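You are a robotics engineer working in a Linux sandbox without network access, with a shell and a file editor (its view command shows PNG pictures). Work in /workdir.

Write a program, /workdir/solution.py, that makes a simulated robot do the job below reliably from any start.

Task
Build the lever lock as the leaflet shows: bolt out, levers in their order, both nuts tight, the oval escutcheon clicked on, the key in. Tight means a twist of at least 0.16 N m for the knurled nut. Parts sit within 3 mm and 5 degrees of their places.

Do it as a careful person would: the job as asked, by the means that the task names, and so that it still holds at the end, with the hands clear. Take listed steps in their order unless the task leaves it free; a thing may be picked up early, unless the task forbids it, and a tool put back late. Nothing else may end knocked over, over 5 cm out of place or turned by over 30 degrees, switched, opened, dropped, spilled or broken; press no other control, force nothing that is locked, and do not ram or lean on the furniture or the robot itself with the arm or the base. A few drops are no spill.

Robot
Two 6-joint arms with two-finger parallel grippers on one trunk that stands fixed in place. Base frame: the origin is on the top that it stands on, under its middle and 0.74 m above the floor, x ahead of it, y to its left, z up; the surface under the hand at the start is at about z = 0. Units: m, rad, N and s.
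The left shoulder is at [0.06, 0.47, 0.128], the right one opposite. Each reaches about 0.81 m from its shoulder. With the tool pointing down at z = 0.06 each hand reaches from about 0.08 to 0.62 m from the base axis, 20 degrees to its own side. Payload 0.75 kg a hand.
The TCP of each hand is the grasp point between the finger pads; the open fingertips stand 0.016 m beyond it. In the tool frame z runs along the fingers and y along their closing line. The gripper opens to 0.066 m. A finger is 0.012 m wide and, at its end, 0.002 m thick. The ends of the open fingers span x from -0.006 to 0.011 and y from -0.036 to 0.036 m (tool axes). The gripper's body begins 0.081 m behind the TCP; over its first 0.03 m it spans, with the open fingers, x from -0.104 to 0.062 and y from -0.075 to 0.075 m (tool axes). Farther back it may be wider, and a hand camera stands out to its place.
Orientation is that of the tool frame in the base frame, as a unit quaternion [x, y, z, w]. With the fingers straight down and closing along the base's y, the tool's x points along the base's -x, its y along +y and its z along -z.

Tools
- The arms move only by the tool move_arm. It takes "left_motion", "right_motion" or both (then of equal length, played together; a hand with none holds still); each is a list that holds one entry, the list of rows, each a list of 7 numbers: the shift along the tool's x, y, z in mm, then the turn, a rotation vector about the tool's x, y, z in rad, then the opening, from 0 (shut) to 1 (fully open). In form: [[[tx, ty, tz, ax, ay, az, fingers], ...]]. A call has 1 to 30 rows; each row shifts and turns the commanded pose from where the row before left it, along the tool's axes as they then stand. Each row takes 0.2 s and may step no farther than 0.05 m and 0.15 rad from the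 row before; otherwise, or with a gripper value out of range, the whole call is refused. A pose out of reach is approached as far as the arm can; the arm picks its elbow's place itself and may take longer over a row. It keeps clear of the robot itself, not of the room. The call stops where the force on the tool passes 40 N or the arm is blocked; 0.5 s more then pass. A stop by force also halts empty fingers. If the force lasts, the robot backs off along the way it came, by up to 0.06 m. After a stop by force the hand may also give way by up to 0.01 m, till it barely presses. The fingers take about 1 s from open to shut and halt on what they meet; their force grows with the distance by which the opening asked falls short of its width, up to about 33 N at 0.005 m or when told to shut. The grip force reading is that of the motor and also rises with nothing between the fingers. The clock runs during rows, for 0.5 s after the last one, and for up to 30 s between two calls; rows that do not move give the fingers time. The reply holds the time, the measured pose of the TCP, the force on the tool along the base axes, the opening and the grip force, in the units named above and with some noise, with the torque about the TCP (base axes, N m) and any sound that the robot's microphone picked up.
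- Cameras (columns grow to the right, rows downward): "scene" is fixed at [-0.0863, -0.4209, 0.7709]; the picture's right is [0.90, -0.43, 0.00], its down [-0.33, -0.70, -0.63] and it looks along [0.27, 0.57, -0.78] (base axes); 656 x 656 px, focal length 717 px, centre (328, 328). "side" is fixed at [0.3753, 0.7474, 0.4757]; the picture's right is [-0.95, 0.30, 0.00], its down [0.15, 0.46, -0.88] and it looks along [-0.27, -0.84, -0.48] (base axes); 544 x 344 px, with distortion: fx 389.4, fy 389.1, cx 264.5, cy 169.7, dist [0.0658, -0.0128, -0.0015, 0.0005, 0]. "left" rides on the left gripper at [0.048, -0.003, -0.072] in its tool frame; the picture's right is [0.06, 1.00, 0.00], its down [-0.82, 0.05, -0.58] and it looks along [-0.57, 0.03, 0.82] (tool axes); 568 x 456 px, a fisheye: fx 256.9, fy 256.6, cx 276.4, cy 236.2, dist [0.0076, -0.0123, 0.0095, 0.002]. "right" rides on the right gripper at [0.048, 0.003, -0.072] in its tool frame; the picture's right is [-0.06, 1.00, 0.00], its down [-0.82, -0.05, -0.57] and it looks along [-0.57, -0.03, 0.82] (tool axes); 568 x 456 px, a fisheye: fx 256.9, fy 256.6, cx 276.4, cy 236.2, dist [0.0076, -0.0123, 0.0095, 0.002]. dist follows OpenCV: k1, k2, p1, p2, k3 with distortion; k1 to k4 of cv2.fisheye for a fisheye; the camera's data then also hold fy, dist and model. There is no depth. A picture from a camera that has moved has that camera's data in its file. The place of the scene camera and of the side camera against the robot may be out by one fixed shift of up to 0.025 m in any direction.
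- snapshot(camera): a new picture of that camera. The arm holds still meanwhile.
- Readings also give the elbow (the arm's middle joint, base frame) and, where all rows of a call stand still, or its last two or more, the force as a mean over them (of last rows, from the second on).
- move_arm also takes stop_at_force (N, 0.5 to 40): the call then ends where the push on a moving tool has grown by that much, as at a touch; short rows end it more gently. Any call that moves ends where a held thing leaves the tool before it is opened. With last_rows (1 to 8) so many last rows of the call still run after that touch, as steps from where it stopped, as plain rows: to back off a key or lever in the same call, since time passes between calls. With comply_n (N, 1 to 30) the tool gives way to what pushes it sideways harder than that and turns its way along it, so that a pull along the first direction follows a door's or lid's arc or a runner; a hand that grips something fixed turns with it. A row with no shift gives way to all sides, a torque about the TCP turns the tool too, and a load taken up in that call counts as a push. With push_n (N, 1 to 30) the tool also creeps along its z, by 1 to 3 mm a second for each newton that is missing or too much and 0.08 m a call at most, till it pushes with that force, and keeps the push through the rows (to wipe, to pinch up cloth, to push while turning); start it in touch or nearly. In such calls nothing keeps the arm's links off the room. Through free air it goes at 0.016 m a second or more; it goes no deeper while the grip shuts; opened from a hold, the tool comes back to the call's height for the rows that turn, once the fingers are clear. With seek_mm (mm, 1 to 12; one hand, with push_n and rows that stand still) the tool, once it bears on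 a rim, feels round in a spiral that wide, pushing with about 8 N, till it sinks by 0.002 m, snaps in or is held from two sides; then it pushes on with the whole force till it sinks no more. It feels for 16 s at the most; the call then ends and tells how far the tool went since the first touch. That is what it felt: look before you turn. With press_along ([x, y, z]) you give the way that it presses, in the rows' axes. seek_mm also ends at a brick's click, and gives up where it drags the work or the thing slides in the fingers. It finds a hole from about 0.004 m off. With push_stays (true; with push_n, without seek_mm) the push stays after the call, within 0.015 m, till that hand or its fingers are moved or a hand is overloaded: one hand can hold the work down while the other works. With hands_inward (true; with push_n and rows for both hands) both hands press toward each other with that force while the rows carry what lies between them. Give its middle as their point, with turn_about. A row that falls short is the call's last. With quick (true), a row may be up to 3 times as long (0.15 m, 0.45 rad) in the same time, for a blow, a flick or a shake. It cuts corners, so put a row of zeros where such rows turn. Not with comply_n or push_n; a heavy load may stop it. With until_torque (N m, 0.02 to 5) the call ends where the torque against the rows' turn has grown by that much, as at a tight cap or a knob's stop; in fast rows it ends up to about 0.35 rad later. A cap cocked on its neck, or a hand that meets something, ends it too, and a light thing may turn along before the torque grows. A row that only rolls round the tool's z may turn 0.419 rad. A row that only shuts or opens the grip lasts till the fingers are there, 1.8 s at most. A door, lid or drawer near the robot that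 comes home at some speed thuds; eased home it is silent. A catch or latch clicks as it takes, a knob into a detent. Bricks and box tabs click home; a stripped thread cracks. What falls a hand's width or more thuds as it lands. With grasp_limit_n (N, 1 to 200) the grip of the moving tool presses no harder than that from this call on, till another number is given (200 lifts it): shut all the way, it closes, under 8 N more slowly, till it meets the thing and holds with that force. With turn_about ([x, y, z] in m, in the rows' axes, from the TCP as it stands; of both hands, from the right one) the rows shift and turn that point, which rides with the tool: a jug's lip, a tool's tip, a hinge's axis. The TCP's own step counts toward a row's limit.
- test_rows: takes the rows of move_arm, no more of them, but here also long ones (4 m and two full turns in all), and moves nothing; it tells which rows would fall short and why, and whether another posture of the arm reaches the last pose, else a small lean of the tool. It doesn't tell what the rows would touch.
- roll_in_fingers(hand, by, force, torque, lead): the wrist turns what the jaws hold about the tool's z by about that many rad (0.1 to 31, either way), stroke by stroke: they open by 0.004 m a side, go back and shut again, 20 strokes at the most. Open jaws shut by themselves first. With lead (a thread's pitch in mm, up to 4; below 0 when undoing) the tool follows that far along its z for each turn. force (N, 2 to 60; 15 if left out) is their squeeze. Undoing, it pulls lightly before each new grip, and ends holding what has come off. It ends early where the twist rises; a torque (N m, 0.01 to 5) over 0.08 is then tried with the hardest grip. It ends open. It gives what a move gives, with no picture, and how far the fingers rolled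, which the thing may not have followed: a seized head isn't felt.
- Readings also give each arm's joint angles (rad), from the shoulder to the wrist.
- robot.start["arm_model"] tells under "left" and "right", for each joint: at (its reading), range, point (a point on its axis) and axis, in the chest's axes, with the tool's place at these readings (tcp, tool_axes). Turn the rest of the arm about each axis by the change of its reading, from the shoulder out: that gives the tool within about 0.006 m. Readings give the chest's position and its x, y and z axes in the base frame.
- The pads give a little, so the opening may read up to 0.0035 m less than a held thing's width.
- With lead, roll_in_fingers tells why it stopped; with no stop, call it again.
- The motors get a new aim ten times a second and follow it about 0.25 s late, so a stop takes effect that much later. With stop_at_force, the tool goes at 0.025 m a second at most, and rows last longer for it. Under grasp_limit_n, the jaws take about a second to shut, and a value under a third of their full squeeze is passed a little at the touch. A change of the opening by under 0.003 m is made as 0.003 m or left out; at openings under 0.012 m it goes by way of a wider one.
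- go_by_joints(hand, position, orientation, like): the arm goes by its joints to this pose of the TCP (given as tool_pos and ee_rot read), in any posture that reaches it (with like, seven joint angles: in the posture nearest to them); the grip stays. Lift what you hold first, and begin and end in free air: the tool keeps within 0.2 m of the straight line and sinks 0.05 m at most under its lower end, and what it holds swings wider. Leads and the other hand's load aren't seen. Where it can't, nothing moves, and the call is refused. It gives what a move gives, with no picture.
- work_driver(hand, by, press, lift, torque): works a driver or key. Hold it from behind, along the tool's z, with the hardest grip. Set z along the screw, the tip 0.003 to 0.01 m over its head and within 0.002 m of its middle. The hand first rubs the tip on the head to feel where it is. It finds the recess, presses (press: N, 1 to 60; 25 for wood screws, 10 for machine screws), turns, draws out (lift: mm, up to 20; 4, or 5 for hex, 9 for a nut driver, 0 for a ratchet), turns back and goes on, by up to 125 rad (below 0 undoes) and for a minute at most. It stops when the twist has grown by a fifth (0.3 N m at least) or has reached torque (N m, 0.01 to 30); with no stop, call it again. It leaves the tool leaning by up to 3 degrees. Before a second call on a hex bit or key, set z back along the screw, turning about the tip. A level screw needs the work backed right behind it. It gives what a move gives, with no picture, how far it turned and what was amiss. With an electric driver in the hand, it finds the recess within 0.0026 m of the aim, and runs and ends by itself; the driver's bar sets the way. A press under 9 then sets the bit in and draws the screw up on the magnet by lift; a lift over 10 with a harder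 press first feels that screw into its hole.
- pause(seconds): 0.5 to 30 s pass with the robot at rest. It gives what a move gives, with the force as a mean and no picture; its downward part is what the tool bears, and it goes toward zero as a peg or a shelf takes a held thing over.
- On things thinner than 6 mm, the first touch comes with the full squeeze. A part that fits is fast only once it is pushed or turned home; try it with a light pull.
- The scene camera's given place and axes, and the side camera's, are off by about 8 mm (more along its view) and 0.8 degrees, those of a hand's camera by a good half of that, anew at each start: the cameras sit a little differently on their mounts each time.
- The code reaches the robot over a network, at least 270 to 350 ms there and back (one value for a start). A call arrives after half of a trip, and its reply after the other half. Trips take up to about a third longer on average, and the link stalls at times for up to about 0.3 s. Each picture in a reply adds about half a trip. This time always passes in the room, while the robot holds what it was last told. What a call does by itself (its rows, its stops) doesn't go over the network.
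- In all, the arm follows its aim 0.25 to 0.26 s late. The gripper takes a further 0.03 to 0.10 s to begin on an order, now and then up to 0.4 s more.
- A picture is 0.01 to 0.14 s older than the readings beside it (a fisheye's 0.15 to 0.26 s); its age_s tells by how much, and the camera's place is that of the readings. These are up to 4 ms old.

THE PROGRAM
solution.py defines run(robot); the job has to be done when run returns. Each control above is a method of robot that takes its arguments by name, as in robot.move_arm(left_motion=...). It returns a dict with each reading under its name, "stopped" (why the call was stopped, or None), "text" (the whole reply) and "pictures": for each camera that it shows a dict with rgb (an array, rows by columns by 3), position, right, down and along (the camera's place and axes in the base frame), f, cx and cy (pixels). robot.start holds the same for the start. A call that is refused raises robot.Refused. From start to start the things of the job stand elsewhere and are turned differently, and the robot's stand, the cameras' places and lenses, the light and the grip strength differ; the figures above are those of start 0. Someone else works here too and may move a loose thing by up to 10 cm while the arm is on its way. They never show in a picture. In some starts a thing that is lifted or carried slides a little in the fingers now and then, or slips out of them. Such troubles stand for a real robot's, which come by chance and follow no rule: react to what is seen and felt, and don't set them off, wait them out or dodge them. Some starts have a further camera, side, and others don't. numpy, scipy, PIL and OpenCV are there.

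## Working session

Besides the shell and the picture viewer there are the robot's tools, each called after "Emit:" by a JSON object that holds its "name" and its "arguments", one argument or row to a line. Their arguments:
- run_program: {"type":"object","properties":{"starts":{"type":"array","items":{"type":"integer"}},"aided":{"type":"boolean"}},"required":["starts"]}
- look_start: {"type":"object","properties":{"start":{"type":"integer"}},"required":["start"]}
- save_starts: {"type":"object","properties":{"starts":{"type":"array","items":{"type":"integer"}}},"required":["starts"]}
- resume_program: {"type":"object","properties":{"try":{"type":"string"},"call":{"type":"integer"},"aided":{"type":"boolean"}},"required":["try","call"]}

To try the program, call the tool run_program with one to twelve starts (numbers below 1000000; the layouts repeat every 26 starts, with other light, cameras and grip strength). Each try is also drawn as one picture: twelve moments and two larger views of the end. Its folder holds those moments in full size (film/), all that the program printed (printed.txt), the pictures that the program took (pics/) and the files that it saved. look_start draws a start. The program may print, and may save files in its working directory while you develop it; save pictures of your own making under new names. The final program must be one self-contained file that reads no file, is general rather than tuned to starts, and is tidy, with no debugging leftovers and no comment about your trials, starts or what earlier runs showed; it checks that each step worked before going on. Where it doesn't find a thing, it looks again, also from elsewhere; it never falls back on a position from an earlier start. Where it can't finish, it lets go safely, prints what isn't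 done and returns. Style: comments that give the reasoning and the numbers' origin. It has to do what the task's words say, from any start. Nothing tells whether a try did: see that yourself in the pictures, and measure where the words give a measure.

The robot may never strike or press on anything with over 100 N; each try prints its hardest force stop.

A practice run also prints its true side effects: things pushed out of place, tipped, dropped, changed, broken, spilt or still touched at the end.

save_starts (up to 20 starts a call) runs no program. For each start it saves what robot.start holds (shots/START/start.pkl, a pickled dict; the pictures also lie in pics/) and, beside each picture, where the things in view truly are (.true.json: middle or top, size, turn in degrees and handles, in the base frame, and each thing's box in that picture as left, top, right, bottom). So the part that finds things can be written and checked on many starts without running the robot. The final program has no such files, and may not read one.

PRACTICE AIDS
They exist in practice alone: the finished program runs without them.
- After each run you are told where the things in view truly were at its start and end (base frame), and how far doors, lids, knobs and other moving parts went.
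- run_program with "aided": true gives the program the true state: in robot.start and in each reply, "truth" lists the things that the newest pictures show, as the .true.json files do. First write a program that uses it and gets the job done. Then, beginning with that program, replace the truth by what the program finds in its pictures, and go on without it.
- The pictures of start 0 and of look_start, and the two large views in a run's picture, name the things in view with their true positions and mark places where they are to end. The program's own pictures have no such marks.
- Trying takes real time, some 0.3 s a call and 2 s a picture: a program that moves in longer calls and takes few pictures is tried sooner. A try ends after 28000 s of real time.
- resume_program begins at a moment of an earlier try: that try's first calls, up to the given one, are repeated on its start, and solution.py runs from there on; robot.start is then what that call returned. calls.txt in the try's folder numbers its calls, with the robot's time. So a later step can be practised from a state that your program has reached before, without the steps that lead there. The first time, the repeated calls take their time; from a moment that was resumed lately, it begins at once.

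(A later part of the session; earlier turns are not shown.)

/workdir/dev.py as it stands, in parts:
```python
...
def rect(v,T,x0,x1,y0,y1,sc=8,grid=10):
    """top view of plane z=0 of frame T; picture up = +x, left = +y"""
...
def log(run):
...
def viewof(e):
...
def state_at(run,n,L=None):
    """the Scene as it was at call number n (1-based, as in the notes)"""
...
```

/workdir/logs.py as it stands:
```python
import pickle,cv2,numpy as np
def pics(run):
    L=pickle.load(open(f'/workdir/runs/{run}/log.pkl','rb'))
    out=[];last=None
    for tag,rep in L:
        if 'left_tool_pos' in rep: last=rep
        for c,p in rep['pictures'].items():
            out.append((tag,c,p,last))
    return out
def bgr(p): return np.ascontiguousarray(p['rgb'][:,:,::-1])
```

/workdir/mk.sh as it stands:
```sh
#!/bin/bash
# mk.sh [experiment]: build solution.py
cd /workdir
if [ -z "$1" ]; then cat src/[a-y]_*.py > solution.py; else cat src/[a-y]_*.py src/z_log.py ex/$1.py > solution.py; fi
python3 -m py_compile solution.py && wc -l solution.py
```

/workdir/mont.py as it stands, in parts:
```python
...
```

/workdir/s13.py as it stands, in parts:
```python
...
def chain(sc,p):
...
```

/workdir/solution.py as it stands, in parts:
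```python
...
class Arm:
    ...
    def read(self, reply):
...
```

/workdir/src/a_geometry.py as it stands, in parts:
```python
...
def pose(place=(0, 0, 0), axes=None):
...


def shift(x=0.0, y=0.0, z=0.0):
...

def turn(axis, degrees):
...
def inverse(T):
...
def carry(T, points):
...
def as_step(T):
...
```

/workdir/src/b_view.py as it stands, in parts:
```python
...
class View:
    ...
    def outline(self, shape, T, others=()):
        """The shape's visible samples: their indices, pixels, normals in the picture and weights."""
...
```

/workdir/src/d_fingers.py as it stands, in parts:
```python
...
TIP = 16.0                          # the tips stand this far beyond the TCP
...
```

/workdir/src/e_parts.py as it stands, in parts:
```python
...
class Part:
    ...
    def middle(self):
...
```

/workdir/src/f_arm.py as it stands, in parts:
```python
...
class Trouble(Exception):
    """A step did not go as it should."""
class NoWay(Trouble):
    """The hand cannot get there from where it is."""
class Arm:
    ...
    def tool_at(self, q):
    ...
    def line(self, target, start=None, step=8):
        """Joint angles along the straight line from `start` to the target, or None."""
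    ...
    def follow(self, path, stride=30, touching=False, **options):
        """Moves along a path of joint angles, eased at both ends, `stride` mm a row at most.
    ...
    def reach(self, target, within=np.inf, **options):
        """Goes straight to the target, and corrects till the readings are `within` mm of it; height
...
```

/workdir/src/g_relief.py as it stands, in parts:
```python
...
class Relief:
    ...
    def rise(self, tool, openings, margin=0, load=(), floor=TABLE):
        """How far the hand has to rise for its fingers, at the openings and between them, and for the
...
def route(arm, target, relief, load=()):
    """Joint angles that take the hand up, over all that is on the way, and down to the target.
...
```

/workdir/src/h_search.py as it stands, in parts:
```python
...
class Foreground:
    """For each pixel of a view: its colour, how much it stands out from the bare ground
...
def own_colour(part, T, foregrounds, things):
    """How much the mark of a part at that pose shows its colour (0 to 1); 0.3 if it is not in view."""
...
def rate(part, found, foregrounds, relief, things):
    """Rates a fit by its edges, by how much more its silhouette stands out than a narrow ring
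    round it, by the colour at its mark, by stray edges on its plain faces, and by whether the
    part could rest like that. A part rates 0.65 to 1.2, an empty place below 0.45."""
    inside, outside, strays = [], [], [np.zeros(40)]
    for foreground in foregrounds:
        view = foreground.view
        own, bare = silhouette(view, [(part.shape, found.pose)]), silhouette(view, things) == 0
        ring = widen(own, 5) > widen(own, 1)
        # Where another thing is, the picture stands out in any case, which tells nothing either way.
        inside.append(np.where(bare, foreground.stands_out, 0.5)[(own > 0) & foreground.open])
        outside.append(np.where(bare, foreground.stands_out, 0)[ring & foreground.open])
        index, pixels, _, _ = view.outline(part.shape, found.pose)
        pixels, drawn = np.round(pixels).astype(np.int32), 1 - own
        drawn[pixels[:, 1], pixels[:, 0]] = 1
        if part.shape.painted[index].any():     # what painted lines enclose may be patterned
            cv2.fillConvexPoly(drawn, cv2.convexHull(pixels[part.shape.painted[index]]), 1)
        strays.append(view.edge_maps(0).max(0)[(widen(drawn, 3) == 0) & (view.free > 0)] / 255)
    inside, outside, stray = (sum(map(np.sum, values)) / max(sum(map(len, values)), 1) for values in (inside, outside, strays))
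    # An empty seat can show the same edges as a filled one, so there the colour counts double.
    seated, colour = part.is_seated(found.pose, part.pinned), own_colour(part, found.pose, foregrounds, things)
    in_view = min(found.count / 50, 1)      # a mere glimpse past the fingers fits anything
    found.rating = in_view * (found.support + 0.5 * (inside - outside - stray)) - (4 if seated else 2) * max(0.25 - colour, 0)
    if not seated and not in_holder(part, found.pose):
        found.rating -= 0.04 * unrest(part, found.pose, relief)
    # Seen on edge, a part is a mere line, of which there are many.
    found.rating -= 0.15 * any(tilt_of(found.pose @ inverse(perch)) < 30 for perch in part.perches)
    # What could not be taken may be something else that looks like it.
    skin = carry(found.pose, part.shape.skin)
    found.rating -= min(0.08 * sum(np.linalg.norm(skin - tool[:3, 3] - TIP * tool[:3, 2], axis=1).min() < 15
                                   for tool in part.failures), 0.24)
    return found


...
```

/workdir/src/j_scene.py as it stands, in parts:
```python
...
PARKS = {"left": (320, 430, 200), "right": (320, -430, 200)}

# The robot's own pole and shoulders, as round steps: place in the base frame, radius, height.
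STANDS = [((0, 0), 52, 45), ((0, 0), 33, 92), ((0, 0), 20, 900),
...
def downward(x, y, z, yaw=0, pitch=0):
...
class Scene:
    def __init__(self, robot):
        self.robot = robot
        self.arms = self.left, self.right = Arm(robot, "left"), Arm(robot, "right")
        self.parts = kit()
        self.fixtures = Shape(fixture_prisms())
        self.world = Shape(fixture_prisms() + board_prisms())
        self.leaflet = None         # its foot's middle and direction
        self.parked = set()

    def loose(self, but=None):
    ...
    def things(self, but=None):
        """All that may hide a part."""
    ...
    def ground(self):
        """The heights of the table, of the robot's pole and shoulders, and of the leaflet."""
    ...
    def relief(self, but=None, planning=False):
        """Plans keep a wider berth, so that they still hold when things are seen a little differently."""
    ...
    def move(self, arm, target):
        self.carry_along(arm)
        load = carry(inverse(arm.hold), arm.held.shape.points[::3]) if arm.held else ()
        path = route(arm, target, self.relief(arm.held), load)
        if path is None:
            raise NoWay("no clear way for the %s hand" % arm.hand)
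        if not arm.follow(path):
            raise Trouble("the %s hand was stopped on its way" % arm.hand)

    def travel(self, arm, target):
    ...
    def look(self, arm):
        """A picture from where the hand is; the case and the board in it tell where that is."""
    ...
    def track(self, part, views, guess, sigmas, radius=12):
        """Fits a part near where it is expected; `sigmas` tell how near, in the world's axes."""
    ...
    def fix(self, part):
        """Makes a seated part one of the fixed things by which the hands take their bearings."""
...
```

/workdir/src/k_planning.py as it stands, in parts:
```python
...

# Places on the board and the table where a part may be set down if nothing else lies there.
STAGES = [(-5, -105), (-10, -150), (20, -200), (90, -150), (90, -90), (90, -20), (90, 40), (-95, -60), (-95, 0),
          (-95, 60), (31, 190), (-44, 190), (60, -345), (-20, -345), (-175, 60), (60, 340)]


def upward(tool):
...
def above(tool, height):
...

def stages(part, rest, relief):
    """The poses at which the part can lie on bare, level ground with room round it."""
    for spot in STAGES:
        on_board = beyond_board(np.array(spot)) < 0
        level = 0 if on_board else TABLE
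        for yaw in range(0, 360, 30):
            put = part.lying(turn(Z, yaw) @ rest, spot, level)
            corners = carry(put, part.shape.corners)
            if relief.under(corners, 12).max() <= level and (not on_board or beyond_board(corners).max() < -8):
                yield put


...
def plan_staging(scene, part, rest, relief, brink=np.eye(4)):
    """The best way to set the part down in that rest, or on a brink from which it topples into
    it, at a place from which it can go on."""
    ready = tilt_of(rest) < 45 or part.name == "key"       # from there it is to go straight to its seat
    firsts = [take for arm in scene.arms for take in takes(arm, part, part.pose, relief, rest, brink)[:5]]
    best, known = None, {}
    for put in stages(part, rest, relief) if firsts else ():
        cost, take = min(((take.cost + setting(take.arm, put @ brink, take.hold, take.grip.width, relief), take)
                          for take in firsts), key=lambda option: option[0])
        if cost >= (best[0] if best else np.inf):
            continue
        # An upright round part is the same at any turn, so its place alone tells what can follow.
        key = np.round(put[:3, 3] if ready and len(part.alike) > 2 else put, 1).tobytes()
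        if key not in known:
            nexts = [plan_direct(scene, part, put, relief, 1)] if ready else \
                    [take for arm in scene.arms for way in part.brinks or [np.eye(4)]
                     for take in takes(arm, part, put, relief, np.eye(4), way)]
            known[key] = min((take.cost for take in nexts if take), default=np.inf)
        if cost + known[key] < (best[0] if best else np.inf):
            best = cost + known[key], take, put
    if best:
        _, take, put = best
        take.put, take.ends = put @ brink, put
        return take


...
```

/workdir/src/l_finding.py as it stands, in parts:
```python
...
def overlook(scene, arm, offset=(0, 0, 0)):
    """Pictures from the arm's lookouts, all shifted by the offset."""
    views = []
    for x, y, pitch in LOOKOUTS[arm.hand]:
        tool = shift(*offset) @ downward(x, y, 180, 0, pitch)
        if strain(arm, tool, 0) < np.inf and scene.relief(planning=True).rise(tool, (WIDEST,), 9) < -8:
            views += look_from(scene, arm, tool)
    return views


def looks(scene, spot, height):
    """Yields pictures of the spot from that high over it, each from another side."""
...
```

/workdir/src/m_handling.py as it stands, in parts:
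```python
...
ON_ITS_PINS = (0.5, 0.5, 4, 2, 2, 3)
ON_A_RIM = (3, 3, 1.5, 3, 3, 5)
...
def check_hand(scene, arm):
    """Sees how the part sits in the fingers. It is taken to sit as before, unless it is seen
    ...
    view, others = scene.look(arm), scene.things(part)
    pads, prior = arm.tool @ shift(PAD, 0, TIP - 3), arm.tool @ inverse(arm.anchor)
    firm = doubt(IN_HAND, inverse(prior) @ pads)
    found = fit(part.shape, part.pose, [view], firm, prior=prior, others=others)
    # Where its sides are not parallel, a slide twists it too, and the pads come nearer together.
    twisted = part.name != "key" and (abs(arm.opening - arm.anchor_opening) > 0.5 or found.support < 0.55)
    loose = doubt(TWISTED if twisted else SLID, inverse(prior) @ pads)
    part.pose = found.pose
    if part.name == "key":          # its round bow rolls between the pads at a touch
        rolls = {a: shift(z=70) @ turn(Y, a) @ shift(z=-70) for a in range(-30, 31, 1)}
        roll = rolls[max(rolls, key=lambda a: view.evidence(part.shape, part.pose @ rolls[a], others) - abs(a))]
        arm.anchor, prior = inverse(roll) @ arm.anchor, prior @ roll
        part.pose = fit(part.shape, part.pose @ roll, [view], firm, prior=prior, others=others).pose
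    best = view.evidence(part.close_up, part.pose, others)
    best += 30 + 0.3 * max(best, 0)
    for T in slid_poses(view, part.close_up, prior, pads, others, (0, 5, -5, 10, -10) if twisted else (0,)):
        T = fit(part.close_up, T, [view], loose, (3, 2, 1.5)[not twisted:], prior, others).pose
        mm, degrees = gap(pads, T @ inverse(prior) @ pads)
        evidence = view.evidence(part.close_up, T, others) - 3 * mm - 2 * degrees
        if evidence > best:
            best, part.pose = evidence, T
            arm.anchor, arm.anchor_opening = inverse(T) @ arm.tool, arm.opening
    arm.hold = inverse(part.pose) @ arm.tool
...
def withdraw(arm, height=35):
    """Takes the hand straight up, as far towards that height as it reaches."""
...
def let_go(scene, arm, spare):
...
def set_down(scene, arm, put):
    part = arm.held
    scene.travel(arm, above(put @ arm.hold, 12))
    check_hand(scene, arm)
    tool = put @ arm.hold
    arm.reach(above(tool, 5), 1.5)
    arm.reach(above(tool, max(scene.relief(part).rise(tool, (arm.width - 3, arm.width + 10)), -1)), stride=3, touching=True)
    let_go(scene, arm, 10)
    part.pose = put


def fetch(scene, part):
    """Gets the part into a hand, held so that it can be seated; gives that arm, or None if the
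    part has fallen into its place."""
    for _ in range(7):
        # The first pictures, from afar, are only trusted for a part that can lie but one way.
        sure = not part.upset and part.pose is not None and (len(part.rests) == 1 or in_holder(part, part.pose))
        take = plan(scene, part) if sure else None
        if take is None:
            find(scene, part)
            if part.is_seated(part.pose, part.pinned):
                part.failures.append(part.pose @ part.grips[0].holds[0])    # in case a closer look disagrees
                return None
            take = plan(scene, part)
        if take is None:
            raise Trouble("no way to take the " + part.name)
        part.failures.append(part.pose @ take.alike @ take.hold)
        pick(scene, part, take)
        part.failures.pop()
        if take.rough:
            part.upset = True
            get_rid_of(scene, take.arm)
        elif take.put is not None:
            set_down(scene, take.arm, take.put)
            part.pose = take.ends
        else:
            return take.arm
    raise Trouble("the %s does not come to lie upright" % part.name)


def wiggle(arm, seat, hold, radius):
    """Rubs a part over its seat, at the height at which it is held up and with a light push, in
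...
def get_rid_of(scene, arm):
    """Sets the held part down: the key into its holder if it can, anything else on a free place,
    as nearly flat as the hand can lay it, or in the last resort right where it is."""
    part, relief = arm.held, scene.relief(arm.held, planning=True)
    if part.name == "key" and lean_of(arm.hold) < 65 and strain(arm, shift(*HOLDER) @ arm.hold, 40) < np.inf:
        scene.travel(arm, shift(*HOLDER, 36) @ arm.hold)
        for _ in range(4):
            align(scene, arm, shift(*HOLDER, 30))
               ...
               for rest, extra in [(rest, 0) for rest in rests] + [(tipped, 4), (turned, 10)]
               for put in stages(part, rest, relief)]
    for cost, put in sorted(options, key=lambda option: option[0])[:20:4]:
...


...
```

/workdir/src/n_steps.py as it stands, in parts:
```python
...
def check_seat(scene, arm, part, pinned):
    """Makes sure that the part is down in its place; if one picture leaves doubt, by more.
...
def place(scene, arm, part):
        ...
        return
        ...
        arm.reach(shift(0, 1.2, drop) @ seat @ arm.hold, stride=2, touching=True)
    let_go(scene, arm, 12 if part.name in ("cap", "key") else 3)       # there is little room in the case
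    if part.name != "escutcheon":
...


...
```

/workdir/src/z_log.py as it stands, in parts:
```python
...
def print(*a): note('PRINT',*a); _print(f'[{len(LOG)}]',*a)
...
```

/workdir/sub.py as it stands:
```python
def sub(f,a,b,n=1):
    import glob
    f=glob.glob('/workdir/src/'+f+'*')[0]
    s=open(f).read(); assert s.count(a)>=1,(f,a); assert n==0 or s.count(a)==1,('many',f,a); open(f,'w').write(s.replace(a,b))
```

```bash
cd /workdir; cp -r src old/src_026; python3 - <<'E'
from sub import sub
# 1. rating: nothing of it in open ground
sub('h_','''    inside, outside, strays = [], [], [np.zeros(40)]
''','''    inside, outside, in_open, strays = [], [], [], [np.zeros(40)]
''')
sub('h_','''        index, pixels, _, _ = view.outline(part.shape, found.pose)
        pixels, drawn''','''        in_open.append(foreground.open[(own & view.free) > 0])
        index, pixels, _, _ = view.outline(part.shape, found.pose)
        pixels, drawn''')
sub('h_','''    inside, outside, stray = (sum(map(np.sum, values)) / max(sum(map(len, values)), 1) for values in (inside, outside, strays))
''','''    inside, outside, in_open, stray = (sum(map(np.sum, values)) / max(sum(map(len, values)), 1)
                                       for values in (inside, outside, in_open, strays))
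''')
sub('h_','''    # Seen on edge, a part''','''    # The leaflet and the robot's feet are full of edges of their own.
    found.rating -= 0.35 * max(1 - 3 * in_open, 0)
    # Seen on edge, a part''')
# 2. no way: look elsewhere
sub('m_','''        if take is None:
            raise Trouble("no way to take the " + part.name)
''','''        if take is None:            # it may be something else, so the search begins anew
            part.failures.append(pose(part.middle - TIP * Z))
            part.pose = None
            raise Trouble("no way to take the " + part.name)
''')
# 3. set down
sub('m_','''    scene.travel(arm, above(put @ arm.hold, 12))
    check_hand(scene, arm)
    tool = put @ arm.hold
    arm.reach(above(tool, 5), 1.5)
    arm.reach(above(tool, max(scene.relief(part).rise(tool, (arm.width - 3, arm.width + 10)), -1)), stride=3, touching=True)
''','''    scene.travel(arm, above(put @ arm.hold, 25))
    check_hand(scene, arm)
    tool = put @ arm.hold
    drop = max(scene.relief(part).rise(tool, (arm.width - 3, arm.width + 10)), -1)
    if drop > 20:
        raise NoWay("no room for the hand to set the %s down" % part.name)
    hover = above(tool, max(drop, 5))
    arm.reach(hover, 1.5, stride=8)
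    if (arm.tool - hover)[2, 3] > 6:
        scene.stages = [spot for spot in scene.stages if np.linalg.norm(spot - part.middle[:2]) > 80]
        withdraw(arm)
        raise NoWay("something has been put where the %s was to lie" % part.name)
    arm.reach(above(tool, drop), stride=3, touching=True)
''')
sub('m_','''               for put in stages(part, rest, relief)]''','''               for put in stages(scene, part, rest, relief)]''')
sub('k_','''def stages(part, rest, relief):''','''def stages(scene, part, rest, relief):''')
sub('k_','''    for spot in STAGES:
''','''    for spot in scene.stages:
''')
sub('k_','''    for put in stages(part, rest, relief) if firsts''','''    for put in stages(scene, part, rest, relief) if firsts''')
sub('k_','''# Places on the board and the table where a part may be set down if nothing else lies there.
STAGES = [(-5, -105), (-10, -150), (20, -200), (90, -150), (90, -90), (90, -20), (90, 40), (-95, -60), (-95, 0),
          (-95, 60), (31, 190), (-44, 190), (60, -345), (-20, -345), (-175, 60), (60, 340)]

''','')
sub('j_','''# The robot's own pole''','''# Places on the board and the table where a part may be set down if nothing else lies there.
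STAGES = [(-5, -105), (-10, -150), (20, -200), (90, -150), (90, -90), (90, -20), (90, 40), (-95, -60), (-95, 0),
          (-95, 60), (31, 190), (-44, 190), (60, -345), (-20, -345), (-175, 60), (60, 340)]

# The robot's own pole''')
sub('j_','''        self.parked = set()
''','''        self.stages = STAGES
        self.parked = set()
''')
# 4. way out
sub('j_','''        path = route(arm, target, self.relief(arm.held), load)
        if path is None:
''','''        relief = self.relief(arm.held)
        path = route(arm, target, relief, load)
        out = None if path else way_out(arm, relief, load)
        if out and arm.follow(out, stride=10):
            path = route(arm, target, relief, load)
        if path is None:
''')
open('src/g_relief.py','a').write('''

def way_out(arm, relief, load):
    """For a hand that has come close to something tall: joint angles up and straight away from it."""
    raised, openings = shift(z=max(75 - arm.tool[2, 3], 0)) @ arm.tool, (arm.opening, arm.fingers)
    up = arm.line(raised)
    if up and relief.rise(raised, openings, 9, load) > 0:
        for margin, yaw in itertools.product((30, 20, 9), range(0, 360, 30)):
            aside = pose(30 * turn(Z, yaw)[:3, 0]) @ raised
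            away = relief.rise(aside, openings, margin, load) < 0 and arm.line(aside, up[-1])
            if away:
                return up + away
    return None
''')
# 5. key
sub('n_','''    views = []
    for view in itertools.chain([scene.look(arm)], looks(scene, carry(seat, part.shape.middle), 62)):
        views.append(view)
        found = scene.track(part, views, seat, *((ON_ITS_PINS, 8) if pinned else (ON_A_RIM, 16)))
        # The edges might be those of the lever below or of the comb's pocket, but not the colour.
        colour = own_colour(part, found.pose, [Foreground(view, scene.ground())], scene.things(part))
''','''    pictures = itertools.chain([scene.look(arm)], looks(scene, carry(seat, part.shape.middle), 62))
    # From one side alone, a key that stands on the rim of its collar looks like one that leans.
    heights = (0, 4, 8) if part.name == "key" else (0,)
    views = list(itertools.islice(pictures, len(heights)))
    for view in itertools.chain([views.pop()], pictures):
        views.append(view)
        found = max((scene.track(part, views, shift(z=height) @ seat, *((ON_ITS_PINS, 8) if pinned else (ON_A_RIM, 16)))
                     for height in heights), key=lambda f: f.support)
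        # The edges might be those of the lever below or of the comb's pocket, but not the colour.
        colour = own_colour(part, found.pose, [Foreground(view, scene.ground())], scene.things(part))
''')
sub('n_','''    let_go(scene, arm, 12 if''','''    if part.name == "key":
        # Its tip has to find a collar on the case's floor. Rocked about the keyhole, it feels for that.
        home = shift(z=-4) @ seat
        arm.reach(home @ arm.hold, stride=2, touching=True)
        wiggle(arm, home, arm.hold, 2)
        arm.reach(home @ arm.hold, stride=2, touching=True)
    let_go(scene, arm, 12 if''')
E
grep -n "STAGES\|stages(" src/* s*.py | head -20; cat ex/full.py; cat > s52.py <<'E'
from dev import *
L=log('026_start144'); sc=state_at('026_start144',48,L); a=sc.right; r=sc.relief()
p=way_out(a,r,()); print(len(p),a.tool[:3,3],a.tool_at(p[-1])[:3,3]); a.q=p[-1]
print(route(a,pose(a.state[:3]) @ downward(*PARKS['right']),r,()) is not None)
E
python3 s52.py; cat s42.py
```

```text
src/j_scene.py:12:STAGES = [(-5, -105), (-10, -150), (20, -200), (90, -150), (90, -90), (90, -20), (90, 40), (-95, -60), (-95, 0),
src/j_scene.py:32:        self.stages = STAGES
src/k_planning.py:108:def stages(scene, part, rest, relief):
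src/k_planning.py:137:    for put in stages(scene, part, rest, relief) if firsts else ():
src/m_handling.py:249:               for put in stages(scene, part, rest, relief)]
solution.py:1566:STAGES = [(-5, -105), (-10, -150), (20, -200), (90, -150), (90, -90), (90, -20), (90, 40), (-95, -60), (-95, 0),
solution.py:1668:def stages(part, rest, relief):
solution.py:1670:    for spot in STAGES:
solution.py:1697:    for put in stages(part, rest, relief) if firsts else ():
solution.py:2117:               for put in stages(part, rest, relief)]
def work(robot):
    scene = Scene(robot); survey(scene); bad=[]
    for part in scene.parts:
        ok=assemble(scene, part)
        if not ok:
            bad.append(part.name)
            for arm in scene.arms: put_away(scene, arm)
        if part.name=='cap':
            if not ok: break
            scene.fix(part)
    for arm in scene.arms:
        put_away(scene, arm); scene.park(arm)
    print('BAD',bad)
6 [-101.51  -64.41   66.18] [-71.51 -64.41  75.  ]
True
# survey regression
from dev import *
import time
for run in sys.argv[1:]:
    L=log(run); n=next(i for i,e in enumerate(L) if e['tag']=='spring comb'); sc=state_at(run,n,L); T=truths(L[:n])
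    V=[viewof(e) for e in L[:n] if 'cam' in e]; sc.leaflet=find_leaflet(V); t0=time.time()
    for p in sc.parts: p.pose=None
    F=[Foreground(v,sc.ground()) for v in V]; order=("cap", "lever", "bolt", "escutcheon", "block", "nut", "key", "comb"); out=[]
    G=sys.modules['dev'].__dict__; ex=G['examine']; R=[]
    def ex2(*a): fs=ex(*a); R.extend(fs[:1]); return fs
    G['examine']=ex2
    for p in sorted(sc.parts,key=lambda p:order.index(p.name.split()[-1])):
        R.clear(); search(sc,p,F); rs=sorted([f.rating for f in R])[::-1]
        e=None if p.pose is None else min(np.linalg.norm((p.middle-t[0])[:2]) for t in T[tname(p.name)])
        out.append(f"{p.name[:3]} {rs[0] if rs else 0:.2f}"+(f"/{rs[1]:.2f}" if len(rs)>1 else "")+("" if e is not None and e<5 else f" !{e and round(e)}"))
    G['examine']=ex
    print(run,'%.0fs'%(time.time()-t0),', '.join(out),flush=True)
```

```bash
cd /workdir; cat > s53.py <<'E'
from dev import *
import dev
for r in ('026_start130','023_start71'):
    L=log(r); ns=[i+1 for i,e in enumerate(L) if 'cam' in e and any(f[0]==13 for f in e['fits'])][-2:]
    sc=state_at(r,ns[-1],L); sc.fix(sc.parts[9]); k=sc.parts[13]; V=[viewof(L[n-1]) for n in ns]
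    sc.look=lambda arm:V[0]; dev.looks=lambda *a:iter(V[1:])
    print(r,ns,as_step(inverse(k.seat)@check_seat(sc,sc.left,k,True)))
    for z in (0,4,8):
        f=sc.track(k,V,shift(z=z)@k.seat,ON_ITS_PINS,8); print('  ',z,round(f.support,2),as_step(inverse(k.seat)@f.pose))
E
(python3 s53.py; python3 s42.py 026_start144 ) > /tmp/a.txt 2>&1 & timeout 280 python3 s42.py 026_start131 026_start152; wait; cat /tmp/a.txt
```

```text
026_start131 40s cap 1.07, red 1.29, whi 1.23, blu 1.32, bla 1.24, gre 1.29, pur 1.26, bol 1.02, esc 1.29, war 1.26/0.26, nut 1.15, nut 1.05, key 0.96, spr 0.78/0.77
026_start152 28s cap 1.14, red 1.29, whi 1.26/0.71, blu 1.33, bla 1.28, gre 1.28, pur 1.30, bol 1.25/0.49, esc 1.33, war 1.20, nut 1.27, nut 1.15, key 0.95, spr 1.01
026_start130 [717, 719] [ 0.63 -0.99 -0.15 -2.02 -1.64  2.27]
   0 0.54 [ 0.63 -0.99 -0.15 -2.02 -1.64  2.27]
   4 0.44 [-0.23 -1.12  1.92 -2.33 -0.4   2.54]
   8 0.35 [-1.02 -1.51  7.04 -3.19  1.21  2.67]
023_start71 [620, 622] [ 0.71 -1.25 -1.08 -2.1  -1.44 -0.23]
   0 0.54 [ 0.65 -1.23 -1.16 -2.05 -1.4  -0.21]
   4 0.54 [ 0.71 -1.25 -1.08 -2.1  -1.44 -0.23]
   8 0.3 [-0.55 -2.17  4.74 -4.1   0.17  0.09]
026_start144 46s cap 1.04, red 1.25, whi 1.19/0.65, blu 1.26, bla 1.20, gre 1.27, pur 1.27, bol 1.28/0.22, esc 1.20, war 0.98/0.32, nut 1.09, nut 1.01, key 0.83, spr 0.68/0.55
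```

```bash
cd /workdir; cat > s54.py <<'E'
from dev import *
L=log('026_start131'); ims=[]
for n in (19,21):
    sc=state_at('026_start131',n,L); v=viewof(L[n-1]); b=sc.left.state[:2]+(60,470)
    im=rect(v,shift(b[0],b[1],-4),-140,160,-150,150,2,20)
    cv2.circle(im,(300,320),224,(0,255,0),1)
    F=Foreground(v,sc.ground()); import copy; w=copy.copy(v); w.rgb=np.dstack([F.stands_out*255*F.open,F.open*100.,F.open*100.]).astype(np.float32)
    ims+=[im,rect(w,shift(b[0],b[1],-4),-140,160,-150,150,2,0)]
cv2.imwrite('v/a.png',np.vstack([np.hstack(ims[:2]),np.hstack(ims[2:])]))
E
python3 s54.py
```

```text
(no output)
```

View /workdir/v/a.png

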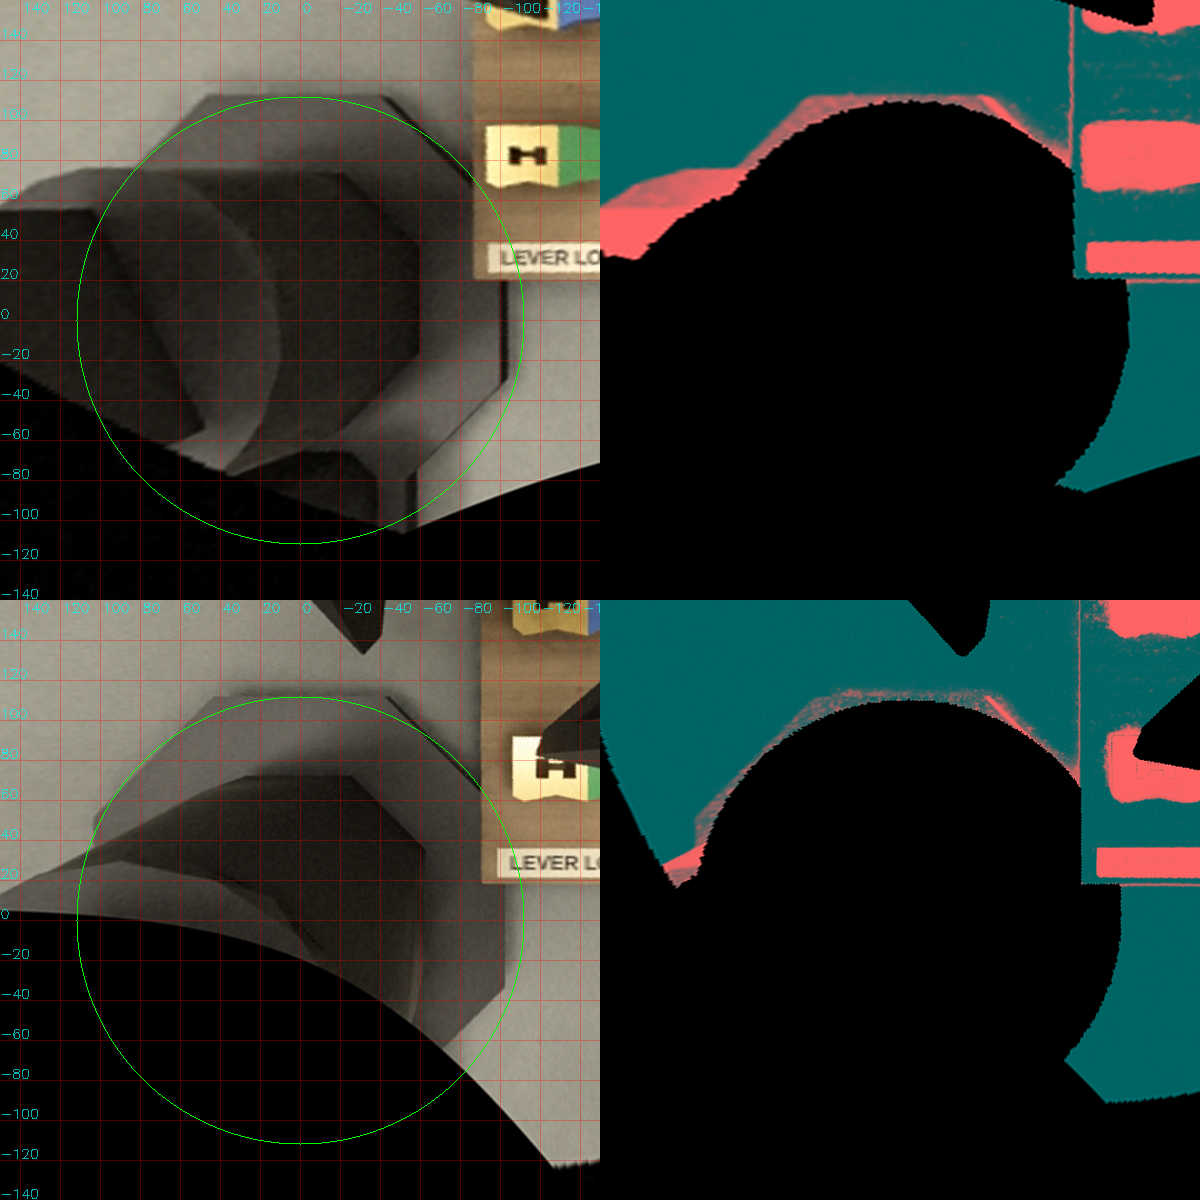

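```bash
cd /workdir; python3 - <<'E'
from sub import sub
sub('j_','(112, -4)','(126, -4)')
E
timeout 280 python3 s42.py 026_start131; ./mk.sh full; python3 -c "import ast;ast.parse(open('solution.py').read())"; du -sh runs; df -h . | tail -1
```

```text
026_start131 33s cap 1.07, red 1.29, whi 1.23, blu 1.32, bla 1.24, gre 1.29, pur 1.26, bol 1.02, esc 1.29, war 1.26/0.26, nut 1.15, nut 1.05, key 0.96, spr 0.78/0.35
2438 solution.py
12G	runs
/dev/vda        252G   14G   68G  17% /
```

Emit:
{"name": "run_program", "arguments": {
  "starts": [155,163,173,179,165,161],
  "aided": true
}}

```text
start 155: the program ran to its end; ended at 2876 s after 816 calls; force stops 0; side effects: none; picture: runs/027_start155/film.png
truly, at the start (base frame, m): lock bolt middle [0.355, -0.003, 0.025], turned -90.0 degrees; red-tipped lever middle [0.328, 0.276, 0.023], turned -90.0 degrees; white-tipped lever middle [0.181, 0.276, 0.023], turned -90.0 degrees; blue-tipped lever middle [0.254, 0.381, 0.023], turned -90.0 degrees; black-tipped lever middle [0.327, 0.381, 0.023], turned -90.0 degrees; green-tipped lever middle [0.18, 0.381, 0.023], turned -90.0 degrees; purple-tipped lever middle [0.253, 0.276, 0.023], turned -90.0 degrees; spring comb middle [0.411, -0.039, 0.01], turned 93.0 degrees; ward block middle [0.112, 0.249, 0.017], turned 58.0 degrees; lock cap middle [0.256, -0.02, 0.019], turned -90.0 degrees; six-lever key middle [0.183, -0.12, 0.054], turned -90.0 degrees; knurled nut middle [0.241, -0.184, 0.007], turned 140.0 degrees; knurled nut middle [0.312, -0.111, 0.019], turned -179.0 degrees; oval escutcheon middle [0.155, -0.005, 0.024], turned 0.0 degrees; lever lock case middle [0.261, 0.13, 0.03], turned -90.0 degrees; lock kit board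 middle [0.255, 0.13, 0.019], turned -90.0 degrees
truly, at the end (base frame, m): lock bolt middle [0.282, 0.149, 0.028], turned -90.0 degrees; red-tipped lever middle [0.28, 0.123, 0.019], turned -90.0 degrees; white-tipped lever middle [0.282, 0.123, 0.022], turned -89.0 degrees; blue-tipped lever middle [0.282, 0.123, 0.024], turned -90.0 degrees; black-tipped lever middle [0.279, 0.123, 0.026], turned -90.0 degrees; green-tipped lever middle [0.177, 0.429, 0.016], turned -92.0 degrees; purple-tipped lever middle [0.281, 0.123, 0.029], turned -90.0 degrees; spring comb middle [0.303, 0.121, 0.025], turned 90.0 degrees; ward block middle [0.232, 0.139, 0.023], turned -90.0 degrees; lock cap middle [0.26, 0.13, 0.042], turned -90.0 degrees; six-lever key middle [0.249, 0.138, 0.057], turned -90.0 degrees; knurled nut middle [0.301, 0.18, 0.044], turned 15.0 degrees; knurled nut middle [0.226, 0.083, 0.044], turned 71.0 degrees; oval escutcheon middle [0.244, 0.138, 0.05], turned -90.0 degrees; lever lock case middle [0.26, 0.131, 0.03], turned -90.0 degrees; lock kit board middle [0.255, 0.13, 0.019], turned -90.0 degrees
[268] Trouble: the left hand was stopped
[282] Trouble: no way to take the green lever
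[300] Trouble: no way to take the green lever
[317] Trouble: no way to take the green lever
[334] Trouble: no way to take the green lever
[351] Trouble: no way to take the green lever
[368] Trouble: no way to take the green lever
[386] Trouble: no way to take the green lever
[403] Trouble: no way to take the green lever
[420] Trouble: no way to take the green lever
[437] Trouble: no way to take the green lever
[455] Trouble: no way to take the green lever
[816] BAD ['green lever']
calls 816 secs 4300 MB 350

start 163: the program ran to its end; ended at 2673 s after 767 calls; force stops 0; side effects: none; picture: runs/027_start163/film.png
truly, at the start (base frame, m): lock bolt middle [0.363, -0.059, 0.025], turned 76.0 degrees; red-tipped lever middle [0.328, 0.276, 0.023], turned -90.0 degrees; white-tipped lever middle [0.181, 0.276, 0.023], turned -90.0 degrees; blue-tipped lever middle [0.254, 0.381, 0.023], turned -90.0 degrees; black-tipped lever middle [0.327, 0.381, 0.023], turned -90.0 degrees; green-tipped lever middle [0.18, 0.381, 0.023], turned -90.0 degrees; purple-tipped lever middle [0.253, 0.276, 0.023], turned -90.0 degrees; spring comb middle [0.431, 0.079, 0.01], turned 34.0 degrees; ward block middle [0.105, 0.196, 0.015], turned 41.0 degrees; lock cap middle [0.256, -0.02, 0.019], turned -90.0 degrees; six-lever key middle [0.183, -0.12, 0.054], turned -90.0 degrees; knurled nut middle [0.241, -0.15, 0.019], turned 75.0 degrees; knurled nut middle [0.309, -0.183, 0.007], turned -149.0 degrees; oval escutcheon middle [0.155, -0.005, 0.024], turned 0.0 degrees; lever lock case middle [0.261, 0.13, 0.03], turned -90.0 degrees; lock kit board middle [0.255, 0.13, 0.019], turned -90.0 degrees
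truly, at the end (base frame, m): lock bolt middle [0.28, 0.147, 0.028], turned -90.0 degrees; red-tipped lever middle [0.277, 0.12, 0.019], turned -89.0 degrees; white-tipped lever middle [0.281, 0.121, 0.022], turned -90.0 degrees; blue-tipped lever middle [0.28, 0.121, 0.024], turned -90.0 degrees; black-tipped lever middle [0.277, 0.121, 0.026], turned -90.0 degrees; green-tipped lever middle [0.175, 0.448, 0.009], turned -97.0 degrees; purple-tipped lever middle [0.278, 0.121, 0.029], turned -89.0 degrees; spring comb middle [0.301, 0.119, 0.025], turned -90.0 degrees; ward block middle [0.229, 0.137, 0.023], turned -90.0 degrees; lock cap middle [0.258, 0.128, 0.042], turned -90.0 degrees; six-lever key middle [0.247, 0.136, 0.057], turned -90.0 degrees; knurled nut middle [0.224, 0.08, 0.044], turned 37.0 degrees; knurled nut middle [0.299, 0.178, 0.044], turned 66.0 degrees; oval escutcheon middle [0.241, 0.136, 0.05], turned -89.0 degrees; lever lock case middle [0.258, 0.129, 0.03], turned -90.0 degrees; lock kit board middle [0.253, 0.129, 0.019], turned -90.0 degrees
[271] Trouble: the grip missed the green lever
[284] Trouble: the left hand was stopped on its way
[301] Trouble: no way to take the green lever
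[319] Trouble: no way to take the green lever
[337] Trouble: no way to take the green lever
[355] Trouble: no way to take the green lever
[373] Trouble: no way to take the green lever
[391] Trouble: no way to take the green lever
[416] Trouble: the grip missed the green lever
[445] Trouble: no way to take the green lever
[463] Trouble: no way to take the green lever
[481] Trouble: no way to take the green lever
[767] BAD ['green lever']
calls 767 secs 4038 MB 357

start 173: the program ran to its end; ended at 2126 s after 647 calls; force stops 0; side effects: none; picture: runs/027_start173/film.png
truly, at the start (base frame, m): lock bolt middle [0.422, -0.068, 0.013], turned 101.0 degrees; red-tipped lever middle [0.328, 0.276, 0.023], turned -90.0 degrees; white-tipped lever middle [0.181, 0.276, 0.023], turned -90.0 degrees; blue-tipped lever middle [0.254, 0.381, 0.023], turned -90.0 degrees; black-tipped lever middle [0.327, 0.381, 0.023], turned -90.0 degrees; green-tipped lever middle [0.18, 0.381, 0.023], turned -90.0 degrees; purple-tipped lever middle [0.253, 0.276, 0.023], turned -90.0 degrees; spring comb middle [0.428, 0.34, 0.01], turned 10.0 degrees; ward block middle [0.147, -0.154, 0.02], turned -1.0 degrees; lock cap middle [0.256, -0.02, 0.019], turned -90.0 degrees; six-lever key middle [0.183, -0.12, 0.054], turned -90.0 degrees; knurled nut middle [0.248, -0.22, 0.007], turned 18.0 degrees; knurled nut middle [0.293, -0.111, 0.019], turned -26.0 degrees; oval escutcheon middle [0.155, -0.005, 0.024], turned 0.0 degrees; lever lock case middle [0.261, 0.13, 0.03], turned -90.0 degrees; lock kit board middle [0.255, 0.13, 0.019], turned -90.0 degrees
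truly, at the end (base frame, m): lock bolt middle [0.283, 0.147, 0.028], turned -90.0 degrees; red-tipped lever middle [0.28, 0.122, 0.019], turned -89.0 degrees; white-tipped lever middle [0.283, 0.122, 0.021], turned -89.0 degrees; blue-tipped lever middle [0.282, 0.122, 0.024], turned -90.0 degrees; black-tipped lever middle [0.279, 0.122, 0.026], turned -90.0 degrees; green-tipped lever middle [0.282, 0.122, 0.029], turned -89.0 degrees; purple-tipped lever middle [0.28, 0.122, 0.031], turned -89.0 degrees; spring comb middle [0.304, 0.12, 0.025], turned -90.0 degrees; ward block middle [0.232, 0.137, 0.023], turned -90.0 degrees; lock cap middle [0.26, 0.129, 0.042], turned -90.0 degrees; six-lever key middle [0.249, 0.137, 0.057], turned -91.0 degrees; knurled nut middle [0.227, 0.082, 0.044], turned -179.0 degrees; knurled nut middle [0.302, 0.179, 0.044], turned -59.0 degrees; oval escutcheon middle [0.244, 0.137, 0.05], turned -90.0 degrees; lever lock case middle [0.261, 0.13, 0.03], turned -90.0 degrees; lock kit board middle [0.255, 0.13, 0.019], turned -90.0 degrees
[298] Trouble: the left hand was stopped
[310] Trouble: the grip missed the green lever
[647] BAD []
calls 647 secs 3358 MB 319

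start 179: the program ran to its end; ended at 4255 s after 1188 calls; force stops 0; side effects: ll key is still touched; picture: runs/027_start179/film.png
truly, at the start (base frame, m): lock bolt middle [0.356, -0.009, 0.02], turned 99.0 degrees; red-tipped lever middle [0.278, 0.226, 0.023], turned -90.0 degrees; white-tipped lever middle [0.131, 0.226, 0.023], turned -90.0 degrees; blue-tipped lever middle [0.204, 0.331, 0.023], turned -90.0 degrees; black-tipped lever middle [0.277, 0.331, 0.023], turned -90.0 degrees; green-tipped lever middle [0.13, 0.331, 0.023], turned -90.0 degrees; purple-tipped lever middle [0.203, 0.226, 0.023], turned -90.0 degrees; spring comb middle [0.336, 0.128, 0.022], turned 97.0 degrees; ward block middle [0.069, -0.227, 0.008], turned -53.0 degrees; lock cap middle [0.206, -0.07, 0.019], turned -90.0 degrees; six-lever key middle [0.133, -0.17, 0.054], turned -90.0 degrees; knurled nut middle [0.33, -0.166, 0.019], turned 77.0 degrees; knurled nut middle [0.19, -0.242, 0.007], turned 164.0 degrees; oval escutcheon middle [0.105, -0.055, 0.024], turned 0.0 degrees; lock leaflet middle [0.505, 0.082, 0.133], turned -93.0 degrees; lever lock case middle [0.211, 0.08, 0.03], turned -90.0 degrees
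truly, at the end (base frame, m): lock bolt middle [0.233, 0.098, 0.028], turned -90.0 degrees; red-tipped lever middle [0.231, 0.072, 0.019], turned -91.0 degrees; white-tipped lever middle [0.233, 0.072, 0.022], turned -90.0 degrees; blue-tipped lever middle [0.231, 0.072, 0.024], turned -91.0 degrees; black-tipped lever middle [0.229, 0.072, 0.026], turned -90.0 degrees; green-tipped lever middle [0.133, 0.413, 0.007], turned -101.0 degrees; purple-tipped lever middle [0.231, 0.072, 0.029], turned -90.0 degrees; spring comb middle [0.254, 0.07, 0.025], turned 90.0 degrees; ward block middle [0.181, 0.088, 0.023], turned -90.0 degrees; lock cap middle [0.211, 0.08, 0.042], turned -90.0 degrees; six-lever key middle [0.134, -0.169, 0.093], turned -90.0 degrees; knurled nut middle [0.176, 0.032, 0.044], turned 108.0 degrees; knurled nut middle [0.251, 0.129, 0.044], turned -162.0 degrees; oval escutcheon middle [0.194, 0.088, 0.05], turned -90.0 degrees; lever lock case middle [0.21, 0.08, 0.03], turned -90.0 degrees; lock kit board middle [0.205, 0.08, 0.019], turned -90.0 degrees
[86] Trouble: the ward block is not where it was
[346] Trouble: the grip missed the green lever
[383] Trouble: the grip missed the green lever
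[436] Trouble: the green lever was not found
[477] Trouble: the green lever was not found
[518] Trouble: the green lever was not found
[559] Trouble: the green lever was not found
[600] Trouble: the green lever was not found
[641] Trouble: the green lever was not found
[682] Trouble: the green lever was not found
[723] Trouble: the green lever was not found
[764] Trouble: the green lever was not found
[805] Trouble: the green lever was not found
[1093] Trouble: the key is not where it was
[1108] Trouble: the key is not where it was
[1125] Trouble: the key is not where it was
budget
calls 1188 secs 6004 MB 466

start 165: the program ran to its end; ended at 2637 s after 755 calls; force stops 0; side effects: none; picture: runs/027_start165/film.png
truly, at the start (base frame, m): lock bolt middle [0.355, -0.003, 0.025], turned -90.0 degrees; red-tipped lever middle [0.328, 0.276, 0.023], turned -90.0 degrees; white-tipped lever middle [0.181, 0.276, 0.023], turned -90.0 degrees; blue-tipped lever middle [0.254, 0.381, 0.023], turned -90.0 degrees; black-tipped lever middle [0.327, 0.381, 0.023], turned -90.0 degrees; green-tipped lever middle [0.18, 0.381, 0.023], turned -90.0 degrees; purple-tipped lever middle [0.253, 0.276, 0.023], turned -90.0 degrees; spring comb middle [0.379, 0.226, 0.022], turned -37.0 degrees; ward block middle [0.127, 0.295, 0.02], turned 89.0 degrees; lock cap middle [0.256, -0.02, 0.019], turned -90.0 degrees; six-lever key middle [0.183, -0.12, 0.054], turned -90.0 degrees; knurled nut middle [0.247, -0.144, 0.019], turned -118.0 degrees; knurled nut middle [0.416, -0.117, 0.007], turned -161.0 degrees; oval escutcheon middle [0.155, -0.005, 0.024], turned 0.0 degrees; lever lock case middle [0.261, 0.13, 0.03], turned -90.0 degrees;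 lock kit board middle [0.255, 0.13, 0.019], turned -90.0 degrees
truly, at the end (base frame, m): lock bolt middle [0.284, 0.147, 0.028], turned -90.0 degrees; red-tipped lever middle [0.282, 0.121, 0.019], turned -91.0 degrees; white-tipped lever middle [0.284, 0.121, 0.022], turned -90.0 degrees; blue-tipped lever middle [0.283, 0.121, 0.024], turned -91.0 degrees; black-tipped lever middle [0.28, 0.121, 0.026], turned -90.0 degrees; green-tipped lever middle [0.175, 0.442, 0.013], turned -90.0 degrees; purple-tipped lever middle [0.281, 0.121, 0.029], turned -89.0 degrees; spring comb middle [0.304, 0.119, 0.025], turned -90.0 degrees; ward block middle [0.233, 0.136, 0.023], turned -90.0 degrees; lock cap middle [0.262, 0.128, 0.042], turned -90.0 degrees; six-lever key middle [0.251, 0.136, 0.057], turned -90.0 degrees; knurled nut middle [0.227, 0.081, 0.044], turned 153.0 degrees; knurled nut middle [0.303, 0.178, 0.044], turned -72.0 degrees; oval escutcheon middle [0.246, 0.136, 0.05], turned 90.0 degrees; lock leaflet middle [0.539, 0.181, 0.133], turned -83.0 degrees; lever lock case middle [0.262, 0.129, 0.03], turned -90.0 degrees
[247] Trouble: the grip missed the green lever
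[261] Trouble: the left hand was stopped on its way
[278] Trouble: no way to take the green lever
[296] Trouble: no way to take the green lever
[314] Trouble: no way to take the green lever
[332] Trouble: no way to take the green lever
[350] Trouble: no way to take the green lever
[368] Trouble: no way to take the green lever
[386] Trouble: no way to take the green lever
[404] Trouble: no way to take the green lever
[422] Trouble: no way to take the green lever
[439] Trouble: no way to take the green lever
[451] Trouble: the left hand was stopped on its way
[755] BAD ['green lever']
calls 755 secs 4013 MB 348

start 161: the program ran to its end; ended at 3473 s after 964 calls; force stops 0; side effects: none; picture: runs/027_start161/film.png
truly, at the start (base frame, m): lock bolt middle [0.395, 0.037, 0.024], turned 131.0 degrees; red-tipped lever middle [0.328, 0.276, 0.023], turned -90.0 degrees; white-tipped lever middle [0.181, 0.276, 0.023], turned -90.0 degrees; blue-tipped lever middle [0.254, 0.381, 0.023], turned -90.0 degrees; black-tipped lever middle [0.327, 0.381, 0.023], turned -90.0 degrees; green-tipped lever middle [0.18, 0.381, 0.023], turned -90.0 degrees; purple-tipped lever middle [0.253, 0.276, 0.023], turned -90.0 degrees; spring comb middle [0.412, 0.299, 0.004], turned 45.0 degrees; ward block middle [0.17, -0.078, 0.02], turned -85.0 degrees; lock cap middle [0.256, -0.02, 0.019], turned -90.0 degrees; six-lever key middle [0.183, -0.12, 0.054], turned -90.0 degrees; knurled nut middle [0.304, -0.19, 0.011], turned 180.0 degrees; knurled nut middle [0.416, -0.128, 0.007], turned 162.0 degrees; oval escutcheon middle [0.155, -0.005, 0.024], turned 0.0 degrees; lever lock case middle [0.261, 0.13, 0.03], turned -90.0 degrees; lock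 kit board middle [0.255, 0.13, 0.019], turned -90.0 degrees
truly, at the end (base frame, m): lock bolt middle [0.283, 0.147, 0.028], turned -90.0 degrees; red-tipped lever middle [0.281, 0.122, 0.019], turned -90.0 degrees; white-tipped lever middle [0.284, 0.122, 0.022], turned -91.0 degrees; blue-tipped lever middle [0.282, 0.122, 0.024], turned -91.0 degrees; black-tipped lever middle [0.28, 0.122, 0.026], turned -90.0 degrees; green-tipped lever middle [0.172, 0.442, 0.013], turned -116.0 degrees; purple-tipped lever middle [0.281, 0.122, 0.029], turned -89.0 degrees; spring comb middle [0.305, 0.12, 0.025], turned 90.0 degrees; ward block middle [0.233, 0.137, 0.023], turned -90.0 degrees; lock cap middle [0.262, 0.13, 0.042], turned -90.0 degrees; six-lever key middle [0.251, 0.137, 0.057], turned -90.0 degrees; knurled nut middle [0.227, 0.082, 0.044], turned 180.0 degrees; knurled nut middle [0.302, 0.179, 0.044], turned 137.0 degrees; oval escutcheon middle [0.245, 0.138, 0.05], turned 89.0 degrees; lever lock case middle [0.261, 0.13, 0.03], turned -90.0 degrees; lock kit board middle [0.255, 0.13, 0.019], turned -90.0 degrees
[102] Trouble: the spring comb is not down in its place
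[119] Trouble: the grip missed the spring comb
[144] Trouble: the spring comb is not where it was
[179] Trouble: the spring comb is not where it was
[223] Trouble: the spring comb slipped out of the fingers
[388] Trouble: the white lever slipped out of the fingers
[463] Trouble: the left hand was stopped
[477] Trouble: the grip missed the green lever
[489] Trouble: the grip missed the green lever
[505] Trouble: no way to take the green lever
[523] Trouble: no way to take the green lever
[541] Trouble: no way to take the green lever
[559] Trouble: no way to take the green lever
[577] Trouble: no way to take the green lever
[595] Trouble: no way to take the green lever
[613] Trouble: no way to take the green lever
[631] Trouble: no way to take the green lever
[649] Trouble: no way to take the green lever
[964] BAD ['green lever']
calls 964 secs 4757 MB 373
```

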